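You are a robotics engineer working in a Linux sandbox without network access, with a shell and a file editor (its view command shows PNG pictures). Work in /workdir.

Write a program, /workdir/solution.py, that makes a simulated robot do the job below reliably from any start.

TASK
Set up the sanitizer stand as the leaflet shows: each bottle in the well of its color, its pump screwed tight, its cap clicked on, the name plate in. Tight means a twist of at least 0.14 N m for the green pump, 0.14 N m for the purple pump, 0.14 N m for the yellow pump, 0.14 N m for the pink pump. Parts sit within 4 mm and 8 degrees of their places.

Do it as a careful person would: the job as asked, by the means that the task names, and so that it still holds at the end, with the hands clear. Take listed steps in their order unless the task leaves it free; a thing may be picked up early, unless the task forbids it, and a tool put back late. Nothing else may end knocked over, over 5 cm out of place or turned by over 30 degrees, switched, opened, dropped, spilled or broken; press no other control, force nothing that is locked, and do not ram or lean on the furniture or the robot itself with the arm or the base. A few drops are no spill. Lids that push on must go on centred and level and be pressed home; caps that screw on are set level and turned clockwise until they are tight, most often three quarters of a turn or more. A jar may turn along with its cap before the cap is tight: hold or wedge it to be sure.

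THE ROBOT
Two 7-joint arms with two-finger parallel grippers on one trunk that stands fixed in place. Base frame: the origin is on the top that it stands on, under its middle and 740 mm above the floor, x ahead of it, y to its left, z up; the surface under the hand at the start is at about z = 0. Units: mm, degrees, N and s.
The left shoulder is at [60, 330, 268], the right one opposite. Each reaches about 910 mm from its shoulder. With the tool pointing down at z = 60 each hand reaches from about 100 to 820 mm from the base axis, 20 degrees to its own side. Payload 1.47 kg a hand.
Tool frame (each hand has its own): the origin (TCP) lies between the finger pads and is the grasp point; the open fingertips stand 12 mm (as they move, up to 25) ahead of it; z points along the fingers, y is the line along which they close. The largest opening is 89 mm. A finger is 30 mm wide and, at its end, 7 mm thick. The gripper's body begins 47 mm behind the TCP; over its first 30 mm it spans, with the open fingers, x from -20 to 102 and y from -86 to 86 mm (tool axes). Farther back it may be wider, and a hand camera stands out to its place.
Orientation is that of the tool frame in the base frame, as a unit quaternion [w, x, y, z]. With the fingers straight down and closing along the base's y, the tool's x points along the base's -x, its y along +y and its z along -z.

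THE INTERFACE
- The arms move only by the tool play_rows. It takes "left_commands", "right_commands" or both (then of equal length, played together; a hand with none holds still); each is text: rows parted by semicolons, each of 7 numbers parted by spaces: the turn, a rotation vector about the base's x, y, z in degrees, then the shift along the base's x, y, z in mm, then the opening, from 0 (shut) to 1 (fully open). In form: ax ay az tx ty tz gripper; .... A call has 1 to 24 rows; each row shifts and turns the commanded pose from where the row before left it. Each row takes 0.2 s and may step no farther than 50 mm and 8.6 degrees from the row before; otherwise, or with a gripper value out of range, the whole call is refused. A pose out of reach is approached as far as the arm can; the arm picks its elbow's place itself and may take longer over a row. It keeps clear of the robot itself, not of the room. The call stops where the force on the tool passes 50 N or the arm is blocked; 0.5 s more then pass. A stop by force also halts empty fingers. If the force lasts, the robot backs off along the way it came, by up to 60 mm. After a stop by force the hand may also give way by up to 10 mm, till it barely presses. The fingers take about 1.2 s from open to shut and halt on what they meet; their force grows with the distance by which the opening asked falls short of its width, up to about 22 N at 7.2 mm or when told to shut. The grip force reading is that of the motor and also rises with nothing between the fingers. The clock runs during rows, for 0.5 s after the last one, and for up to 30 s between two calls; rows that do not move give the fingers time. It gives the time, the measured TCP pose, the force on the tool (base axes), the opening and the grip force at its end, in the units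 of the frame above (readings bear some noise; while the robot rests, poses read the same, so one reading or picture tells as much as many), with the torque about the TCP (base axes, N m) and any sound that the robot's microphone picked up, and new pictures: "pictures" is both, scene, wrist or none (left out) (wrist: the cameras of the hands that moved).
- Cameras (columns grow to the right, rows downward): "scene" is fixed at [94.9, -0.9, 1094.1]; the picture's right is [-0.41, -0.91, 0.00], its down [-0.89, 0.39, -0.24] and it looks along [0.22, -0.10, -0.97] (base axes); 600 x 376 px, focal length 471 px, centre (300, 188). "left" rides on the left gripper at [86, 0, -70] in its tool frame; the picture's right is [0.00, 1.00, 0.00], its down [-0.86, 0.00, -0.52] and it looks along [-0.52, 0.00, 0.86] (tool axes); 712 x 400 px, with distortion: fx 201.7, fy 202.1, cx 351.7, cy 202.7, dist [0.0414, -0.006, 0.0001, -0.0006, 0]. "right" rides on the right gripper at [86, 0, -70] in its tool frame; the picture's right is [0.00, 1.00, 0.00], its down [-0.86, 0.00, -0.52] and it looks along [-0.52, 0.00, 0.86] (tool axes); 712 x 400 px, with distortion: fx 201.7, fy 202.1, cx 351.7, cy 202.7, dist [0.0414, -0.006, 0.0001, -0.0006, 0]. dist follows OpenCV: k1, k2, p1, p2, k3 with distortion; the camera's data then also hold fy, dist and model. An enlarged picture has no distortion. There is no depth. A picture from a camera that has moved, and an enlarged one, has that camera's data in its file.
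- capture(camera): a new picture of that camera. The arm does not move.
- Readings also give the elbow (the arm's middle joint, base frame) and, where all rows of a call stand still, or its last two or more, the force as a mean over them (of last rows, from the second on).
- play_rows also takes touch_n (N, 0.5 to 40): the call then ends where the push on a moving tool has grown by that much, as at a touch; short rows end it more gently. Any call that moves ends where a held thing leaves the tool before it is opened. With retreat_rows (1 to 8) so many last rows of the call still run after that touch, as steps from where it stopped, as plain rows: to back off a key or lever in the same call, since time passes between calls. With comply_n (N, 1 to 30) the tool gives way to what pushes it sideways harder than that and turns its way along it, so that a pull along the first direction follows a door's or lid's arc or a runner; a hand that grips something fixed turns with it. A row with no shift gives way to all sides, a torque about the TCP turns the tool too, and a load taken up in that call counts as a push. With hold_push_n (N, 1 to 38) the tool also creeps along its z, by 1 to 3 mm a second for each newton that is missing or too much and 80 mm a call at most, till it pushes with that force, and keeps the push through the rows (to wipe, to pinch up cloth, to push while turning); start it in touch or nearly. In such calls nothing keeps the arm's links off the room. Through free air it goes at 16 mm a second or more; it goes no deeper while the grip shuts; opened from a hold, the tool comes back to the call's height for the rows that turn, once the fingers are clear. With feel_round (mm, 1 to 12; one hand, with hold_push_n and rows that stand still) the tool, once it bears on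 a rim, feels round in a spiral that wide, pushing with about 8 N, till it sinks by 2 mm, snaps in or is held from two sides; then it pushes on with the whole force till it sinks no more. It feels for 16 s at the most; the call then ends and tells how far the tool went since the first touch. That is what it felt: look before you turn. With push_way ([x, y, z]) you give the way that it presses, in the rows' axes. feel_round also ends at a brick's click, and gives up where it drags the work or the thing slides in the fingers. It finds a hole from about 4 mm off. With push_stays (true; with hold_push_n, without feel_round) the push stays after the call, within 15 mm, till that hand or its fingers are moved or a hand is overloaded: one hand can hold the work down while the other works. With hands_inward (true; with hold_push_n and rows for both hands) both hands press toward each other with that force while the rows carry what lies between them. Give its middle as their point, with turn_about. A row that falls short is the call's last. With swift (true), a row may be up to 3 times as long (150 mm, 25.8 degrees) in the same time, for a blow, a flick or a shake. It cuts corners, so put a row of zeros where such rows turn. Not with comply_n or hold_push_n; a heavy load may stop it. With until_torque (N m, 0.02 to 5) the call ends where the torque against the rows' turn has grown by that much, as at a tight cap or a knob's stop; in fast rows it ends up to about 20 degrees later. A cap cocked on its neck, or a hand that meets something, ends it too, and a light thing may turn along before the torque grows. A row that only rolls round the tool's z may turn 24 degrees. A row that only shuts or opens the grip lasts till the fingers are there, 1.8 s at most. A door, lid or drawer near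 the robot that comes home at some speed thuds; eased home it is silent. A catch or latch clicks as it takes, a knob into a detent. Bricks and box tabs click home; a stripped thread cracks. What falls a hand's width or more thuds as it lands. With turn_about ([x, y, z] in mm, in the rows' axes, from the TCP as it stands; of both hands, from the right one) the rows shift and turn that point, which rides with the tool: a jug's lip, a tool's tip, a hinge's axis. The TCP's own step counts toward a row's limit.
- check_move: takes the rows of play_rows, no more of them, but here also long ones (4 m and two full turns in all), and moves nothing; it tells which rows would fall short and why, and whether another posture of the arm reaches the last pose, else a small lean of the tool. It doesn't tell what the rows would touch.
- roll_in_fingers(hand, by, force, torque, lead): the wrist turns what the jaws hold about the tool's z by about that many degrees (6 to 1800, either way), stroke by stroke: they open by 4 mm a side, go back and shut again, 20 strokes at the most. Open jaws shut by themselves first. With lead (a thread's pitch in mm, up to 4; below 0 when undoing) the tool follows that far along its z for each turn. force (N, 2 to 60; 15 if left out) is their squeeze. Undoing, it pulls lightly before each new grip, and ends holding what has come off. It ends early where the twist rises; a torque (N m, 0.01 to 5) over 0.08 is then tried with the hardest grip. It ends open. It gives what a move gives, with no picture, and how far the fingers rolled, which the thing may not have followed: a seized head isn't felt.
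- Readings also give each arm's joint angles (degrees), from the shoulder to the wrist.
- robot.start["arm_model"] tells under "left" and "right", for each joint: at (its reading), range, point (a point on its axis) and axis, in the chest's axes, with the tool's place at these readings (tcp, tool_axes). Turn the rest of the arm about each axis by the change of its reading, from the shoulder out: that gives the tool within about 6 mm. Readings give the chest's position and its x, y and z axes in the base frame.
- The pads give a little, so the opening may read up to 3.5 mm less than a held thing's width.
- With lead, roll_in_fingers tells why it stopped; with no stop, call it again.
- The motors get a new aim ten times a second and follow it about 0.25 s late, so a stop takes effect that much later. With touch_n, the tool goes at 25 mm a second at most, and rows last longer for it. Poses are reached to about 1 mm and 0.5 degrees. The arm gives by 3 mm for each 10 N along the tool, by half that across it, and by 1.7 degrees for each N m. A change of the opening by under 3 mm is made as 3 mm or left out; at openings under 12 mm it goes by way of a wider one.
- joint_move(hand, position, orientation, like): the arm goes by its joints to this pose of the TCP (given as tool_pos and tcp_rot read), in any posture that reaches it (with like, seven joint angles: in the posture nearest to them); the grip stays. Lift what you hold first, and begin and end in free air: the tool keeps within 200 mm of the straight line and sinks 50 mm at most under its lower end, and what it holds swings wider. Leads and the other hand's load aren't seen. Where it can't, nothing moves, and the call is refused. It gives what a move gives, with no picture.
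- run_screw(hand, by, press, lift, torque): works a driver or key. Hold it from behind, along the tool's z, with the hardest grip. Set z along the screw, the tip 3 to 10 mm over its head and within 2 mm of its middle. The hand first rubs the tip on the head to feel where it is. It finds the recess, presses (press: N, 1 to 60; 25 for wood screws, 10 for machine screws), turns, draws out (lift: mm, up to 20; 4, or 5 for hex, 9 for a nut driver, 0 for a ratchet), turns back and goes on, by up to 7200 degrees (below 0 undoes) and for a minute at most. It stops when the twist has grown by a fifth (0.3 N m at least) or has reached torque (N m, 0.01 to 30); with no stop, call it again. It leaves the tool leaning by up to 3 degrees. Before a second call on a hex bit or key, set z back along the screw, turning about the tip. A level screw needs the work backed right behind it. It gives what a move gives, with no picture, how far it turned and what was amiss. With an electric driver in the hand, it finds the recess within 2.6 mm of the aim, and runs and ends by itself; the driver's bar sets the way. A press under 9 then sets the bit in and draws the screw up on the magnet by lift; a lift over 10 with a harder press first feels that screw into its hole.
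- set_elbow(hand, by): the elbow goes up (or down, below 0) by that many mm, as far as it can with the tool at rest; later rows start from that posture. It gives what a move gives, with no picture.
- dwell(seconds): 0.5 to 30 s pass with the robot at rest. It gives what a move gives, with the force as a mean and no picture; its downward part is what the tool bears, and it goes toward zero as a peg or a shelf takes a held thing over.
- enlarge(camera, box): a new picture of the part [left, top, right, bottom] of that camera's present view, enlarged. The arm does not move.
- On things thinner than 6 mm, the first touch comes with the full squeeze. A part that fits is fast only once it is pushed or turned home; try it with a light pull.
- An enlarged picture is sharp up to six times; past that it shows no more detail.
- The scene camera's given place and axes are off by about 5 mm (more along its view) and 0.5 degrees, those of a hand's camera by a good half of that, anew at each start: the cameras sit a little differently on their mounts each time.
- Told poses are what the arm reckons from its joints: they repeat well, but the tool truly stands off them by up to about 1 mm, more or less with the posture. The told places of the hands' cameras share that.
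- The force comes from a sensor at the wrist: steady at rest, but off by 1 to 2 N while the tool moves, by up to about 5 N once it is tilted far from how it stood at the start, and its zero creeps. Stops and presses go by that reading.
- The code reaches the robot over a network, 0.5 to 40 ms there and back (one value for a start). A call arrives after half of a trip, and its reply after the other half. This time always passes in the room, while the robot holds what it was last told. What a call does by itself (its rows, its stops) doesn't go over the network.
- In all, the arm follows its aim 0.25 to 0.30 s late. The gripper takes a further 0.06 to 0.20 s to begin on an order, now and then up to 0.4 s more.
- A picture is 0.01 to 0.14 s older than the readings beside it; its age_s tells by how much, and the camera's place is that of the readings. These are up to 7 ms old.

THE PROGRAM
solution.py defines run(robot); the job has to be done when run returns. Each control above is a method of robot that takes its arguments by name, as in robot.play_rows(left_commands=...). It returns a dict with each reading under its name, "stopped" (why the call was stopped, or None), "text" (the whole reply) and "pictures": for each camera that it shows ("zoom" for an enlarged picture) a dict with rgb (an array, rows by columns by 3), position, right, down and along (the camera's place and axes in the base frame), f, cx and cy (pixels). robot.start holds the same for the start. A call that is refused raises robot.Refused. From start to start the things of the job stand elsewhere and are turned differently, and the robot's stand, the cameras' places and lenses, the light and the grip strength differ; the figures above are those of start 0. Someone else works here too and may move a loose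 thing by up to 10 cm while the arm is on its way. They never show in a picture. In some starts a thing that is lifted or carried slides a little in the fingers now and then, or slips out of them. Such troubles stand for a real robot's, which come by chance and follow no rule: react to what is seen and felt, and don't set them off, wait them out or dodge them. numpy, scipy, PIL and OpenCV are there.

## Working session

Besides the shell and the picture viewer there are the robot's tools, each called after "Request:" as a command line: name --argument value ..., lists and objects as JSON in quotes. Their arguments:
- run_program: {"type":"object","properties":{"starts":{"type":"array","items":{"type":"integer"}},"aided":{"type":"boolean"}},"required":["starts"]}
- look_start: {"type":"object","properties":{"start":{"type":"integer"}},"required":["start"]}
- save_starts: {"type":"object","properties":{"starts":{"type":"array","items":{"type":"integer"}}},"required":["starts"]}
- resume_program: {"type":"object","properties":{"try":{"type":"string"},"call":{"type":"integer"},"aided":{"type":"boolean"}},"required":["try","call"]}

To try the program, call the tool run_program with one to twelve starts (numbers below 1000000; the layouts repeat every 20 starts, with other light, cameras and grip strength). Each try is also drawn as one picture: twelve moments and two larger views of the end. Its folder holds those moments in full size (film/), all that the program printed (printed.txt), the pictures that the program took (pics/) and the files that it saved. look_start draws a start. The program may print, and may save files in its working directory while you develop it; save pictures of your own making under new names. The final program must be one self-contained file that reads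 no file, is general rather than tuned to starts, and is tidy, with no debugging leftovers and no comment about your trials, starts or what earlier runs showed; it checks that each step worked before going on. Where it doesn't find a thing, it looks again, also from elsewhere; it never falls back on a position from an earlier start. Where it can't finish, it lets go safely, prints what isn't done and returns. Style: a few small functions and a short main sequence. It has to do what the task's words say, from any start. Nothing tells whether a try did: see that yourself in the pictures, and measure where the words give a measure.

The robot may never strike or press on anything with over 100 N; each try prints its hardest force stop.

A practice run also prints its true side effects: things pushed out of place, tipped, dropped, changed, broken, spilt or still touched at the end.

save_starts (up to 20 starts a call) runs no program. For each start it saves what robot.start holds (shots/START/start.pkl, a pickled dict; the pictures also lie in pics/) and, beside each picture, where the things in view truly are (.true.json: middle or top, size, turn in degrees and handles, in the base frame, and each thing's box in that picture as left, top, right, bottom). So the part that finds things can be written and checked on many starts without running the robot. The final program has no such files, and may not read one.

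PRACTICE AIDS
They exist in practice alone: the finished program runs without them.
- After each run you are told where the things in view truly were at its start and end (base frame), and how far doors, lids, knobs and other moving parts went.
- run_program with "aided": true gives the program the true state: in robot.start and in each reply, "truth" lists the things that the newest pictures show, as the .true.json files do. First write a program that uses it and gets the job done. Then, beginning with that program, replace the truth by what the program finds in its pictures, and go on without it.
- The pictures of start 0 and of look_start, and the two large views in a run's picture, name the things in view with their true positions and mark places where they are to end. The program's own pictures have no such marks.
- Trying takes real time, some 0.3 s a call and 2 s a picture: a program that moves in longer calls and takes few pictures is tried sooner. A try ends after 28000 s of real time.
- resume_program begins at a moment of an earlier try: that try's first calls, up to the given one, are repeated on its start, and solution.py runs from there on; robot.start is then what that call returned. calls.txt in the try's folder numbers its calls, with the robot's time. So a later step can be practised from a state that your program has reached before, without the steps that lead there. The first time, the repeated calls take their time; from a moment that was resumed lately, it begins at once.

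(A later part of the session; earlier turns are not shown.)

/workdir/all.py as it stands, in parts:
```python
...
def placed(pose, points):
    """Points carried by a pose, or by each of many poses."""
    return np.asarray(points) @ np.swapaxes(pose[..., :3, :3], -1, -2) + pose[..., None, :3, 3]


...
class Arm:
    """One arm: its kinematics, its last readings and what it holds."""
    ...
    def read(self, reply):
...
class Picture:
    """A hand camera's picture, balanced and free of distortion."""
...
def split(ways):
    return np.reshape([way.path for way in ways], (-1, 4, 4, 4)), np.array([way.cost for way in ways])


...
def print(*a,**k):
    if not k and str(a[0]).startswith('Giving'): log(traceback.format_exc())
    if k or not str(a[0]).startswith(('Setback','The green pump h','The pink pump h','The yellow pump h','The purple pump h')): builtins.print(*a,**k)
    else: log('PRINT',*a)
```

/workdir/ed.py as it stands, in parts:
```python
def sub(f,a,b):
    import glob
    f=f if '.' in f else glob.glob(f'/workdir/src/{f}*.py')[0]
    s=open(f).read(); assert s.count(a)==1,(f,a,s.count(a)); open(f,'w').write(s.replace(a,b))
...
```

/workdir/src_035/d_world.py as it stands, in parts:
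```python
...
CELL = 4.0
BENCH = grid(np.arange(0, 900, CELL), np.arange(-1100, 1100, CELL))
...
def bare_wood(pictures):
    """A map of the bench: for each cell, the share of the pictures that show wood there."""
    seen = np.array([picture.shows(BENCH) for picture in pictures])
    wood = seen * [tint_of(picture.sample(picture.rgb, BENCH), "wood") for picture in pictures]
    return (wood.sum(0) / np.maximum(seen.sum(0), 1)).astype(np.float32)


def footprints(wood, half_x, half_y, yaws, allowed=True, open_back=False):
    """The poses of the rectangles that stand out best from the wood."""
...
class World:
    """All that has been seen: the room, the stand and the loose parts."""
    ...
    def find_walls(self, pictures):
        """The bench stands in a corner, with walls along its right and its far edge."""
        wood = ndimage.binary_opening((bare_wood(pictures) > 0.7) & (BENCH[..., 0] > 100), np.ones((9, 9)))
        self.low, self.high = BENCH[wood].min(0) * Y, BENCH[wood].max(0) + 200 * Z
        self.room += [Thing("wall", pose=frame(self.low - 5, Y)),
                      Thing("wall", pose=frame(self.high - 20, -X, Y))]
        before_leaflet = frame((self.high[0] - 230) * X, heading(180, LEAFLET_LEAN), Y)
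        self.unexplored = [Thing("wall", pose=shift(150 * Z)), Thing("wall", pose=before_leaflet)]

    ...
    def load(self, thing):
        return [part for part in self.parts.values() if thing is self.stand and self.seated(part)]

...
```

```bash
cd /workdir && python3 - <<'E'
from ed import sub, cut
W='/workdir/src/d_world.py'
sub(W,'''        self.low, self.high = BENCH[wood]''','''        areas = ndimage.label(wood)[0]
        wood &= np.bincount(areas.ravel())[areas] * CELL ** 2 > 120 ** 2
        self.low, self.high = BENCH[wood]''')
E
cat > /tmp/t6.py <<'E'
exec(open('/workdir/off.py').read()); import json
L={}; R=[]
for f in glob.glob('/workdir/shots/*/pics/*.true.json'):
    for t in json.load(open(f))['things']:
        if 'leaflet' in t['name']: L[int(f.split('/')[3])%20]=np.array(t['centre'])
for d in sorted(glob.glob('/workdir/shots/'+(sys.argv[1] if len(sys.argv)>1 else '*'))):
    n=int(d.split('/')[-1]); s=pickle.load(open(d+'/start.pkl','rb')); arms=[Arm(x,s) for x in('left','right')]
    ps=[Picture(s['pictures'][a.name],a,arms) for a in arms]
    W=World(); W.find_walls(ps); wood=bare_wood(ps)
    foot=next(footprints(wood,210,40,[-90],BENCH[...,0]>W.high[0]-250,True)); lf=placed(foot,-40*Y)[0]; T=L[n%20]
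    w=ndimage.binary_opening((wood>.7)&(BENCH[...,0]>100),np.ones((9,9))); out=w&((BENCH[...,0]>T[0]+135)|(BENCH[...,1]<T[1]-660)); 
    inside=(BENCH[...,0]>T[0]-50)&(BENCH[...,0]<T[0]+90)&(np.abs(BENCH[...,1]-T[1]+530)<50)
    beyond=((BENCH[...,0]>T[0]+135)&(BENCH[...,0]<T[0]+200)&(np.abs(np.abs(BENCH[...,1]-T[1])-550)<50))|((np.abs(BENCH[...,1]-T[1]+700)<40)&(np.abs(BENCH[...,0]-450)<200))
    R.append([n,W.high[0]-T[0],T[1]-W.low[1],W.high[1]-T[1],T[0]-lf[0],T[1]-lf[1],out.sum(),100*np.median(wood[inside]),100*np.percentile(wood[beyond],90)])
R=np.array(R); print(len(R),'far side left leafx leafy out in beyond'); print(R.min(0)[1:],np.median(R,0)[1:],R.max(0)[1:],sep='\n')
print(R[(np.abs(R-np.median(R,0))[:,1:]>[15,30,40,8,12,0,25,45]).any(1)])
E
python3 /tmp/t6.py
```

```text
100 far side left leafx leafy out in beyond
[ 105.   590.   607.  -117.  -431.     0.    98.7    0. ]
[111.  623.  621.   95.   -1.    0.  100.    7.2]
[123. 633. 646. 101. 411.  90. 100.  22.]
[[ 105.   113.   633.   619.  -117.   409.     0.   100.     2.4]
 [ 106.   115.   623.   625.  -115.   391.     0.   100.    11.3]
 [  11.   113.   621.   631.  -117.  -431.     0.   100.    15.6]
 [ 120.   113.   602.   646.    95.   -10.    90.   100.     6.5]
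 [ 129.   115.   627.   625.    93.    27.     0.   100.    18.4]
 [ 136.   117.   625.   619.  -117.   397.     0.   100.    18.8]
 [ 146.   107.   623.   613.  -111.   399.     0.   100.     0.1]
 [ 149.   115.   627.   621.    93.    19.     0.   100.    21.4]
 [ 155.   119.   627.   625.  -115.   407.     0.   100.     0.7]
 [5000.   113.   590.   646.    95.    -2.     0.   100.    11.5]
 [5001.   107.   617.   623.  -107.   389.     0.   100.    13.4]
 [5005.   113.   629.   611.    95.     1.    81.   100.     3.3]
 [5006.   111.   627.   629.  -115.   411.     0.   100.     8.3]
 [5009.   111.   627.   621.    93.    23.     0.   100.    19.4]
 [5011.   121.   621.   623.  -117.   401.     0.   100.    16.3]
 [   9.   119.   627.   625.    97.    31.     0.    98.7    8.5]]
```

```bash
cd /workdir && ls && wc -l src/*.py && cat /tmp/t6.py && grep -n "def find_furniture" -A48 src/*.py | cut -d- -f3- | head -90
```

```text
DR
DRY
F
FT
G
L
P
SB
TOUCH.py
__pycache__
all.py
cal.py
dbg.py
dev.py
drop.py
dry.py
dryd.py
e1.py
e2.py
e3.py
e4.py
ed.py
fake.py
hd.py
log.txt
mont.py
mounts.pkl
off.py
pics
rect.py
runs
shots
solution.py
solution_035.py
src
src_033
src_034
src_035
start0
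v
viz.py
x1.py
x2.py
xlib.py
  128 src/a_geometry.py
  124 src/b_shapes.py
  150 src/c_arm.py
  239 src/d_vision.py
  225 src/d_world.py
  218 src/e_motion.py
  122 src/f_look.py
  164 src/g_grasp.py
  138 src/h_work.py
  218 src/i_job.py
 1726 total
exec(open('/workdir/off.py').read()); import json
L={}; R=[]
for f in glob.glob('/workdir/shots/*/pics/*.true.json'):
    for t in json.load(open(f))['things']:
        if 'leaflet' in t['name']: L[int(f.split('/')[3])%20]=np.array(t['centre'])
for d in sorted(glob.glob('/workdir/shots/'+(sys.argv[1] if len(sys.argv)>1 else '*'))):
    n=int(d.split('/')[-1]); s=pickle.load(open(d+'/start.pkl','rb')); arms=[Arm(x,s) for x in('left','right')]
    ps=[Picture(s['pictures'][a.name],a,arms) for a in arms]
    W=World(); W.find_walls(ps); wood=bare_wood(ps)
    foot=next(footprints(wood,210,40,[-90],BENCH[...,0]>W.high[0]-250,True)); lf=placed(foot,-40*Y)[0]; T=L[n%20]
    w=ndimage.binary_opening((wood>.7)&(BENCH[...,0]>100),np.ones((9,9))); out=w&((BENCH[...,0]>T[0]+135)|(BENCH[...,1]<T[1]-660)); 
    inside=(BENCH[...,0]>T[0]-50)&(BENCH[...,0]<T[0]+90)&(np.abs(BENCH[...,1]-T[1]+530)<50)
    beyond=((BENCH[...,0]>T[0]+135)&(BENCH[...,0]<T[0]+200)&(np.abs(np.abs(BENCH[...,1]-T[1])-550)<50))|((np.abs(BENCH[...,1]-T[1]+700)<40)&(np.abs(BENCH[...,0]-450)<200))
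    R.append([n,W.high[0]-T[0],T[1]-W.low[1],W.high[1]-T[1],T[0]-lf[0],T[1]-lf[1],out.sum(),100*np.median(wood[inside]),100*np.percentile(wood[beyond],90)])
R=np.array(R); print(len(R),'far side left leafx leafy out in beyond'); print(R.min(0)[1:],np.median(R,0)[1:],R.max(0)[1:],sep='\n')
print(R[(np.abs(R-np.median(R,0))[:,1:]>[15,30,40,8,12,0,25,45]).any(1)])
src/d_world.py:78:    def find_furniture(self, pictures):
        wood = bare_wood(pictures)
        foot = next(footprints(wood, 210, 40, [-90], BENCH[..., 0] > self.high[0] - 250, True))
        self.leaflet = Thing("leaflet", pose=frame(placed(foot, -40 * Y)[0], heading(180, LEAFLET_LEAN), -Y))
        self.stand = self.find_stand(pictures)
        for kind, side in (("rack", -1), ("tray", 1)):
            beside = side * (BENCH[..., 1] - self.stand.pose[1, 3]) > 150
            pose = next(footprints(wood, 135, 160, range(-120, -59, 2), beside))
            self.trays.append(fit(Thing(kind, pose=pose), pictures, self.room, LEVEL, (8, 5))[0])
        self.room += [self.leaflet, *self.trays, self.stand]
        self.unexplored = []

    def floor(self, point):
        """The height of the table or tray under a point."""
        below = point * (X + Y) + Z
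        return 4.0 * any(box_distance(tray, placed(tray.inverse, below))[0] < 0 for tray in self.trays)

    def settle(self, thing):
        """Sets a part that nearly rests on the bench exactly on it. Tells how freely it may be fitted."""
        at, (x, _, z) = thing.pose[:3, 3], thing.pose[:3, :3].T
        upright = thing.kind != "pump" and abs(z[2]) > 0.99
        pose = frame(at, z * Z, x) if upright else thing.pose
        height = placed(pose, thing.pieces[0].corners)[:, 2].min() - self.floor(thing.middle)
        if abs(height) > 4.5 or thing.kind == "plate" and upright:
            return NEARBY
        thing.place(shift(-height * Z) @ pose)
        return STANDING if upright else LYING

    def goal(self, thing):
        """Where a part belongs."""
        x, y = (0, SLOT_Y) if thing.kind == "plate" else (WELLS[thing.colour], 0)
        return self.stand.pose @ shift((x, y, DECK + SEATS.get(thing.kind, 0)))

    def seated(self, thing):
        """Whether a part is in its place, even if it is not yet fast."""
        off = inv(self.goal(thing)) @ thing.pose
        return off[2, 2] > 0.97 and norm(off[:3, 3]) < {"pump": 16, "cap": 9}.get(thing.kind, 7)

    def load(self, thing):
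        return [part for part in self.parts.values() if thing is self.stand and self.seated(part)]

    def sightings(self, tint, pictures):
        """The points at which unexplained patches of a tint meet, the likeliest first."""
        things, points, maps = self.obstacles(), [np.zeros((0, 3))], []
        for picture in pictures:
            patches, known = picture.unexplained(tint, things)
            votes = (known | ~picture.free).astype(np.uint8)
            for patch in patches:
                moments = cv2.moments(patch)
```

```bash
cd /workdir && cat src/a_geometry.py src/b_shapes.py src/c_arm.py
```

```text
"""Sets up the sanitizer stand: bottles into their wells, then pumps, dust caps and the name plate.

The hand cameras locate each thing by fitting a model of its shape to their pictures. Grasps and
arm moves are planned against these models, and each step is checked by touch and by sight.
Lengths are in mm, angles in degrees; a pose is a 4 x 4 matrix in the base frame.
"""
import itertools
from collections import Counter, namedtuple
from contextlib import suppress
from functools import lru_cache

import cv2
import numpy as np
from numpy.linalg import inv, norm
from scipy import ndimage
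from scipy.spatial.transform import Rotation

# ---------------------------------------------------------------- geometry

X, Y, Z = np.eye(3)


def unit(v):
    return v / np.maximum(norm(v, axis=-1, keepdims=True), 1e-9)


def shift(by):
    pose = np.eye(4)
    pose[:3, 3] = by
    return pose


def spin(rotation_vector):
    pose = np.eye(4)
    pose[:3, :3] = cv2.Rodrigues(np.radians(rotation_vector))[0]
    return pose


def frame(at, z, x=(1, 0.01, 0.02)):
    """The pose at a point with a given z axis, and its x axis as near to x as can be."""
    z = unit(np.asarray(z, float))
    y = unit(np.cross(z, x))
    pose = shift(at)
    pose[:3, :3] = np.column_stack([np.cross(y, z), y, z])
    return pose


def heading(azimuth, elevation=0.0):
    a, e = np.radians([azimuth, elevation])
    return np.array([np.cos(a) * np.cos(e), np.sin(a) * np.cos(e), np.sin(e)])


def placed(pose, points):
    """Points carried by a pose, or by each of many poses."""
    return np.asarray(points) @ np.swapaxes(pose[..., :3, :3], -1, -2) + pose[..., None, :3, 3]


def placed_balls(pose, balls):
    centres = placed(pose, balls[:, :3])
    return np.concatenate([centres, np.broadcast_to(balls[:, 3:], centres.shape[:-1] + (1,))], -1)


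def difference(a, b):
    """The turn and the shift, in base axes, that lead from pose a to pose b."""
    turn = Rotation.from_matrix(b[..., :3, :3] @ np.swapaxes(a[..., :3, :3], -1, -2))
    return np.concatenate([turn.as_rotvec(degrees=True), b[..., :3, 3] - a[..., :3, 3]], -1)


def moved(pose, change):
    """A pose turned about its own origin and shifted: the converse of difference."""
    result = spin(change[:3]) @ pose
    result[:3, 3] = pose[:3, 3] + change[3:]
    return result


def angle(a, b):
    return np.degrees(np.arccos(np.clip(np.sum(unit(a) * unit(b), -1), -1, 1)))


def grid(xs, ys):
    """A level grid of points."""
    return np.stack(np.meshgrid(xs, ys, 0, indexing="ij"), -1)[:, :, 0]


def rod(a, b, radius):
    """Balls (x, y, z, radius) that fill a round rod."""
    count = int(np.ceil(norm(np.subtract(a, b)) / max(radius, 6))) + 1
    return np.column_stack([np.linspace(a, b, count), np.full(count, radius)])


def ring(z, radius, flat_x=0.0, flat_y=0.0):
    """A level circle, or a rectangle with round corners."""
    ways = np.array([heading(a) for a in np.arange(5.625, 360, 11.25)])
    return ways * radius + np.sign(ways) * [flat_x, flat_y, 0] + z * Z


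WAYS = np.array([heading(a, e) for a in range(0, 360, 15) for e in (-45, 0, 45)] + [Z, -Z])
WAYS = WAYS.astype(np.float32)


class Piece:
    """A convex solid. Its tint tells how its outline shows in a picture, if it is to be fitted."""

    def __init__(self, corners, tint=None, faces=WAYS, skin=0):
        self.corners, self.tint, self.faces = np.vstack(corners).astype(float), tint, faces
        self.low, self.high = self.corners.min(0), self.corners.max(0)
        self.reach = (self.corners @ WAYS.T).max(0).astype(np.float32) + skin
        self.face_reach = (self.corners @ faces.T).max(0)

    def distance(self, points):
        return (WAYS @ points.astype(np.float32).T - self.reach[:, None]).max(0)

    def entry(self, eye, points, margin=0.0):
        """At what share of the way from the eye to each point the sight line enters, or inf."""
        rate = self.faces @ (points - eye).T + 1e-9
        share = (self.face_reach + margin - self.faces @ eye)[:, None] / rate
        enter = np.where(rate < 0, share, 0).max(0)
        return np.where(enter < np.where(rate > 0, share, np.inf).min(0), enter, np.inf)


def block(x, y, z, tint=None):
    return Piece(list(itertools.product(x, y, z)), tint, np.array([X, Y, Z, -X, -Y, -Z]))


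def drum(bottom, top, radius, tint=None, skin=0):
    return Piece([ring(bottom, radius), ring(top, radius)], tint, np.vstack([WAYS[1:-2:3], Z, -Z]), skin)


# ---------------------------------------------------------------- the things

SHOULDER = np.array([60, 330, 268])
COLOURS = ("green", "purple", "yellow", "pink")
WELLS = dict(zip(COLOURS, (-96.0, -32.0, 32.0, 96.0)))
DECK, WELL_TOP, WELL_HALF = 16.0, 42.0, 27.4
SLOT_Y, SLOT_TOP, LEAFLET_LEAN = -50.0, 28.0, 25.0
BOTTLE_TOP, CAP_TOP, PLATE_TOP = 106.0, 36.0, 40.0
MIDDLES = {"bottle": 50.0, "pump": 0.0, "cap": 18.0, "plate": 20.0, "stand": WELL_TOP}
SEATS = {"pump": 101.0, "cap": 110.5}
UPSIDE_DOWN = {"cap": frame(CAP_TOP * Z, -Z, X), "plate": frame(PLATE_TOP * Z, -Z, X)}
TUBE_END, COLLAR_HALF, PUMP_TOP, THREAD = -85.0, 9.0, 38.0, 9.0


@lru_cache(maxsize=None)
def shape(kind, colour):
    """The pieces of a thing in its own frame. A pump's origin is its collar, all others' the foot."""
    if kind == "bottle":
        body = [ring(0, 2, 17, 17), ring(2, 4.5, 17, 17), ring(79.7, 4.5, 17, 17)]
        shoulder = [ring(88, 11, 7, 7), ring(91, 12)]
        return [Piece(body + shoulder, colour), drum(91, BOTTLE_TOP - 1, 10.7, colour)]
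    if kind == "pump":
        return [drum(-COLLAR_HALF, COLLAR_HALF, 16, colour), drum(COLLAR_HALF, 18, 12.3, "white"),
                drum(18, 27, 4.2), drum(27, PUMP_TOP, 7.5, "white"),
                drum(-21, -COLLAR_HALF, 5.5), drum(TUBE_END + 5, -21, 0.1, "line", skin=2),
                drum(TUBE_END, TUBE_END + 5, 2.1, "white")]
    if kind == "cap":
        return [drum(0, CAP_TOP - 1, 15.1, colour)]
    if kind == "plate":
        return [block((-60, 60), (-2, 2), (0, PLATE_TOP), colour)]
    if kind == "stand":
        wells = [block((x - WELL_HALF, x + WELL_HALF), (-WELL_HALF, WELL_HALF), (DECK, WELL_TOP), tint)
                 for tint, x in WELLS.items()]
        return wells + [block((-130, 130), (-62, 40), (0, DECK)),
                        block((-65, 65), (SLOT_Y - 6.5, SLOT_Y + 6.5), (DECK, SLOT_TOP))]
    if kind == "tray":
        return ([block((-135, 135), (-160, 160), (0, 4), "grey")]
                + [block((s * 131, s * 135), (-160, 160), (0, 10), "grey") for s in (-1, 1)]
                + [block((-135, 135), (s * 156, s * 160), (0, 10), "grey") for s in (-1, 1)])
    if kind == "rack":
        return (shape("tray", None) + [block((-122, 122), (15, 55), (82, 88), "white")]
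                + [block((s * 118, s * 122), (15, 55), (4, 82)) for s in (-1, 1)])
    if kind == "leaflet":
        return [block((-213, 213), (-3, 296), (-400, 2))]
    if kind == "fingers":
        pad = np.vstack([ring(y, 2, 13, 18) for y in (44.4, 51.2)])[:, [0, 2, 1]] + [0.7, 0, -9.2]
        return [Piece([pad * [1, side, 1]], "dark") for side in (-1, 1)]
    if kind == "wall":
        return [block((-2000, 2000), (-2000, 2000), (-500, 0))]
    if kind == "mast":
        return [drum(0, 75, 48), block((-112, 75), (-28, 28), (75, 116))]
    return [drum(0, 170, 78)]


MARKS = {"bottle": [drum(BOTTLE_TOP - 0.1, BOTTLE_TOP, 8.8, "dark")]
                   + [block(*[(-14.1, 14.1), (s * 21.9, s * 22)][::order], (30.5, 75), "grey")
                      for s in (-1, 1) for order in (-1, 1)],
         "stand": [block((-61.8, 61.8), (SLOT_Y - 3.6, SLOT_Y + 3.6), (SLOT_TOP - 0.1, SLOT_TOP), "dark")]}
BALLS = {"bottle": rod(22 * Z, 84 * Z, 22), "cap": rod(15 * Z, 21 * Z, 15),
         "pump": np.vstack([rod(-83 * Z, -12 * Z, 2), rod(0 * Z, 0 * Z, 15), rod(18 * Z, 31 * Z, 7)]),
         "plate": np.vstack([rod((-58, 0, z), (58, 0, z), 2) for z in (2, 38)])}


class Thing:
    def __init__(self, kind, colour=None, pose=np.eye(4)):
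        self.kind, self.colour = self.key = kind, colour
        self.pieces = shape(kind, colour)
        low, high = np.transpose([(piece.low, piece.high) for piece in self.pieces], (1, 0, 2))
        self.low, self.high = low.min(0), high.max(0)
        self.own_bounds = np.column_stack([(low + high) / 2, norm(high - low, axis=1) / 2])
        self.place(pose)

    def place(self, pose):
        self.pose, self.inverse, self.bounds = pose, inv(pose), placed_balls(pose, self.own_bounds)
        self.middle = placed(pose, MIDDLES.get(self.kind, 0) * Z)[0]

    def __str__(self):
        return f"{self.colour} {self.kind}" if self.colour else self.kind

    def at(self, pose):
        return Thing(self.kind, self.colour, pose)

    def balls(self):
        return placed_balls(self.pose, BALLS[self.kind])

    def distance(self, twin):
        """How far the same thing in another pose stands off this one."""
        marks = BALLS.get(self.kind, self.own_bounds)[:, :3]
        tilt = angle(self.pose[:3, 2], twin.pose[:3, 2])
        return norm(placed(self.pose - twin.pose, marks), axis=1).max() + tilt / 4

    def outskirts(self, margin=8):
        return placed(self.pose, list(itertools.product(*zip(self.low - margin, self.high + margin))))


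# The space round each arm's foot that the robot keeps its hands out of.
PILLARS = [Thing("pillar", pose=shift(SHOULDER * (1, side, 0))) for side in (-1, 1)]


def clearance(things, balls, enough=40.0):
    """For each set of balls, the least distance to any of the things."""
    flat = balls.reshape(-1, 4)
    reach = flat[:, 3] + enough
    for thing in things:
        local = placed(thing.inverse, flat[:, :3])
        rows = np.flatnonzero(box_distance(thing, local) < reach)
        for piece in thing.pieces if len(rows) else ():
            near = rows[box_distance(piece, local[rows]) < reach[rows]]
            reach[near] = np.minimum(reach[near], piece.distance(local[near]))
    return (reach - flat[:, 3]).reshape(balls.shape[:-1]).min(-1)


def box_distance(solid, points):
    x, y, z = np.maximum(solid.low - points, points - solid.high).T
    return np.maximum(np.maximum(x, y), z)


def ball_gap(a, b):
    """The least distance between two sets of balls."""
    p, q = a[..., :3], b[..., :3]
    square = (p ** 2).sum(-1)[..., None] + (q ** 2).sum(-1)[..., None, :] - 2 * p @ np.swapaxes(q, -1, -2)
    return (np.sqrt(np.abs(square)) - a[..., 3:] - b[..., None, :, 3]).min((-1, -2))


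# ---------------------------------------------------------------- the robot's shape and joints

OPEN = 88.8
CAMERA = frame((86, 0, -70), (-0.517, 0, 0.856), Y)
MAST = rod((0, 0, 110), (-200, 0, 900), 26)
# The links of the right arm, stretched upward: (joint, from, to, radius), from the shoulder.
LINKS = [(0, (0, 0, -230), (0, 0, 0), 48), (0, (0, 0, 0), (0, 90, 0), 52),
         (1, (0, 95, 0), (0, 95, 115), 46), (1, (0, 95, 115), (0, 0, 115), 48),
         (1, (0, 0, 115), (0, 0, 210), 50), (2, (0, 0, 210), (52, 0, 293), 50),
         (3, (52, 0, 293), (52, -90, 293), 48), (3, (52, -90, 293), (-25, -85, 370), 44),
         (3, (-25, -85, 370), (-25, 0, 370), 46), (3, (-25, 0, 370), (-25, 0, 500), 46),
         (4, (-25, 0, 490), (-25, -60, 560), 40), (4, (-25, -60, 560), (-25, -55, 635), 42),
         (5, (-25, -55, 635), (-25, 40, 635), 44), (5, (-25, 40, 635), (-101, 0, 635), 44),
         (5, (-101, 0, 635), (-101, 0, 715), 43)]


def fingertip(gap):
    """How far the fingertips stand ahead of the TCP: they swing on links of 55 mm."""
    return np.sqrt(55 ** 2 - (gap / 2 - 8.5) ** 2) - 29.7


@lru_cache(maxsize=None)
def hand_balls(gap):
    tip, y = fingertip(gap), gap / 2
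    knuckle = (0, y + 42 - 0.08 * gap, tip - 72 - 0.1 * gap)
    half = [rod((x, y + 3.5, tip - 3.5), (x, y + 3.5, tip - 36), 3.5) for x in (-12, 12)]
    half += [rod((-6, y + 3.5, tip - 3.5), (6, y + 3.5, tip - 3.5), 3.5),
             rod((0, y + 7, tip - 14), (0, y + 7, tip - 38), 7),
             rod((-8, y + 11, tip - 46), (8, y + 11, tip - 46), 7),
             rod((-8, y / 2 + 16, tip - 61), (8, y / 2 + 16, tip - 61), 7),
             rod((0, y + 17, tip - 54), knuckle, 8), rod(knuckle, (0, 45, -85), 8),
             rod((0, 0, -85), (0, 27, -85), 27), rod((0, 0, -125), (0, 16, -125), 36),
             rod((-44, 10, -92), (-44, 10, -110), 14), rod((0, 42, -165), (0, 42, -165), 12),
             rod((40, 13, -122), (80, 10, -92), 8)]
    half += [rod((x, 5, -57), (x, 42, -57), 10) for x in (-11, 11)]
    half += [rod((x, 6, -51), (x, 36, -51), 4) for x in (-18, 19)]
    half = np.vstack(half)
    return np.vstack([half, half * [1, -1, 1, 1], rod((93, 0, -81), (93, 0, -81), 20)])


class Arm:
    """One arm: its kinematics, its last readings and what it holds."""

    def __init__(self, name, start):
        model = start["arm_model"][name]
        self.name, self.side = name, 1 if name == "left" else -1
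        self.zero, self.limits = np.array(model["at"]), np.array(model["range"]).T
        self.axes = unit(np.array(model["axis"]))
        self.points = np.array(model["point"]) + start["chest position"]
        self.flange = frame(np.add(model["tcp"], start["chest position"]),
                            model["tool_axes"][2], model["tool_axes"][0])
        upright, mirror = self.links(np.zeros((1, 7)))[0], [1, -self.side, 1, 1]
        self.link_balls = [(joint, placed_balls(inv(upright[joint]) @ shift(self.points[0]),
                                                rod(a, b, radius) * mirror))
                           for joint, a, b, radius in LINKS]
        self.held, self.hold, self.width, self.parked = None, None, None, False
        self.gains, self.mount = grey_gains(start["pictures"][name]["rgb"]), np.eye(4)
        self.read(start)

    def read(self, reply):
        self.pose = shift(reply[self.name + "_tool_pos"])
        self.pose[:3, :3] = Rotation.from_quat(np.roll(reply[self.name + "_tcp_rot"], -1)).as_matrix()
        self.joints = np.array(reply[self.name + "_joint angles"])
        self.gap = reply[self.name + "_finger_gap"]
        self.force, self.torque = (np.array(reply[self.name + name]) for name in ("_ft_force", "_ft_torque"))
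        if self.held:
            self.held.place(self.pose @ self.hold)

    def links(self, joints):
        """For each posture, how each link has moved since the start."""
        turn = np.radians(joints - self.zero)[..., None, None]
        cross = np.cross(np.eye(3), self.axes[:, None])
        steps = np.tile(np.eye(4), (len(joints), 7, 1, 1))
        steps[..., :3, :3] += np.sin(turn) * cross + (1 - np.cos(turn)) * (cross @ cross)
        steps[..., :3, 3] = self.points - np.einsum("njab,jb->nja", steps[..., :3, :3], self.points)
        for joint in range(1, 7):
            steps[:, joint] = steps[:, joint - 1] @ steps[:, joint]
        return steps

    def jacobian(self, joints):
        """Tool poses, their turn and shift (in 5 mm) for a degree of each joint, and the same
        for the elbow's height."""
        links = self.links(joints)
        tool = links[:, 6] @ self.flange
        axes = np.einsum("njab,jb->nja", links[..., :3, :3], self.axes)
        points = np.einsum("njab,jb->nja", links[..., :3, :3], self.points) + links[..., :3, 3]
        sweep = np.radians(np.cross(axes, tool[:, None, :3, 3] - points)) / 5
        rise = np.radians(np.cross(axes, points[:, 3:4] - points))[..., 2] * (np.arange(7) < 3)
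        return tool, np.swapaxes(np.concatenate([axes, sweep], -1), 1, 2), points[:, 3, 2], rise

    def follow(self, joints, poses):
        """The postures in which rows bring the tool to the poses, and how freely it can move on."""
        for _ in range(2):
            tool, jacobian, _, _ = self.jacobian(joints)
            error = difference(tool, poses) / [1, 1, 1, 5, 5, 5]
            joints = joints + np.clip(least_motion(jacobian, error), -40, 40)
        to_limit = np.minimum(joints - self.limits[0], self.limits[1] - joints).min(1)
        stiffness = np.trace(inv(jacobian @ np.swapaxes(jacobian, 1, 2) + 1e-6 * np.eye(6)), 0, 1, 2)
        ease = np.minimum(to_limit - 7, 150 / np.sqrt(stiffness) - 18)
        return joints, np.where(norm(error, axis=1) < 6, ease, -1)

    def lift_elbow(self, joints, rise, steps=10):
        """The postures that raising the elbow passes, and whether it ends where it should."""
        tool, _, height, _ = self.jacobian(joints)
        goal, passed, sure = height + rise, [], np.ones(len(joints), bool)
        for _ in range(steps):
            now, jacobian, height, slope = self.jacobian(joints)
            slope = slope - least_motion(jacobian, np.einsum("nij,nj->ni", jacobian, slope))
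            steep = norm(slope, axis=1)
            sure &= steep > 0.15
            joints = (joints + unit(slope) * np.clip((goal - height) / (steep + 1e-6), -8, 8)[:, None]
                      + least_motion(jacobian, difference(now, tool) / [1, 1, 1, 5, 5, 5]))
            passed.append(joints)
        return passed, (rise == 0) | sure & (np.abs(goal - height) < 2)

    def balls(self, joints, loaded=True):
        """For each posture, the balls of the upper arm, of the forearm and of the hand with its load."""
        links = self.links(joints)
        upper, fore = (np.concatenate([placed_balls(links[:, joint], balls)
                                       for joint, balls in self.link_balls if joint in part], 1)
                       for part in ((0, 1), (2, 3, 4, 5)))
        hand = hand_balls(round(self.gap))
        if self.held and loaded:
            hand = np.vstack([hand, placed_balls(self.hold, BALLS[self.held.kind])])
        return upper, fore, placed_balls(links[:, 6] @ self.flange, hand)

    def coordinates(self, poses):
        """Poses as distance, azimuth and height from the shoulder, the tool's lean and its roll."""
        x, y, z = (poses[:, :3, 3] - self.points[0]).T
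        lean = unit(np.cross(-Z, poses[:, :3, 2])) * angle(-Z, poses[:, :3, 2])[:, None]
        side = Rotation.from_rotvec(-lean, degrees=True).apply(poses[:, :3, 0].copy())
        return np.column_stack([np.hypot(x, y), np.degrees(np.arctan2(y, x)), z, lean[:, :2],
                                np.degrees(np.arctan2(side[:, 1], side[:, 0]))])

    def poses(self, coordinates):
        """The converse of coordinates."""
        distance, azimuth, z, lean_x, lean_y, roll = coordinates.T
        turn = (Rotation.from_rotvec(np.column_stack([lean_x, lean_y, 0 * z]), degrees=True)
                * Rotation.from_rotvec(roll[:, None] * Z, degrees=True))
        poses, azimuth = np.tile(np.eye(4), (len(z), 1, 1)), np.radians(azimuth)
        poses[:, :3, :3] = turn.as_matrix() * [1, -1, -1]
        poses[:, :3, 3] = np.column_stack([distance * np.cos(azimuth), distance * np.sin(azimuth), z])
        return shift(self.points[0]) @ poses


def least_motion(jacobian, change):
    square = jacobian @ np.swapaxes(jacobian, 1, 2) + 1e-4 * np.eye(6)
    return (np.linalg.solve(square, change[..., None]) * jacobian).sum(1)
```

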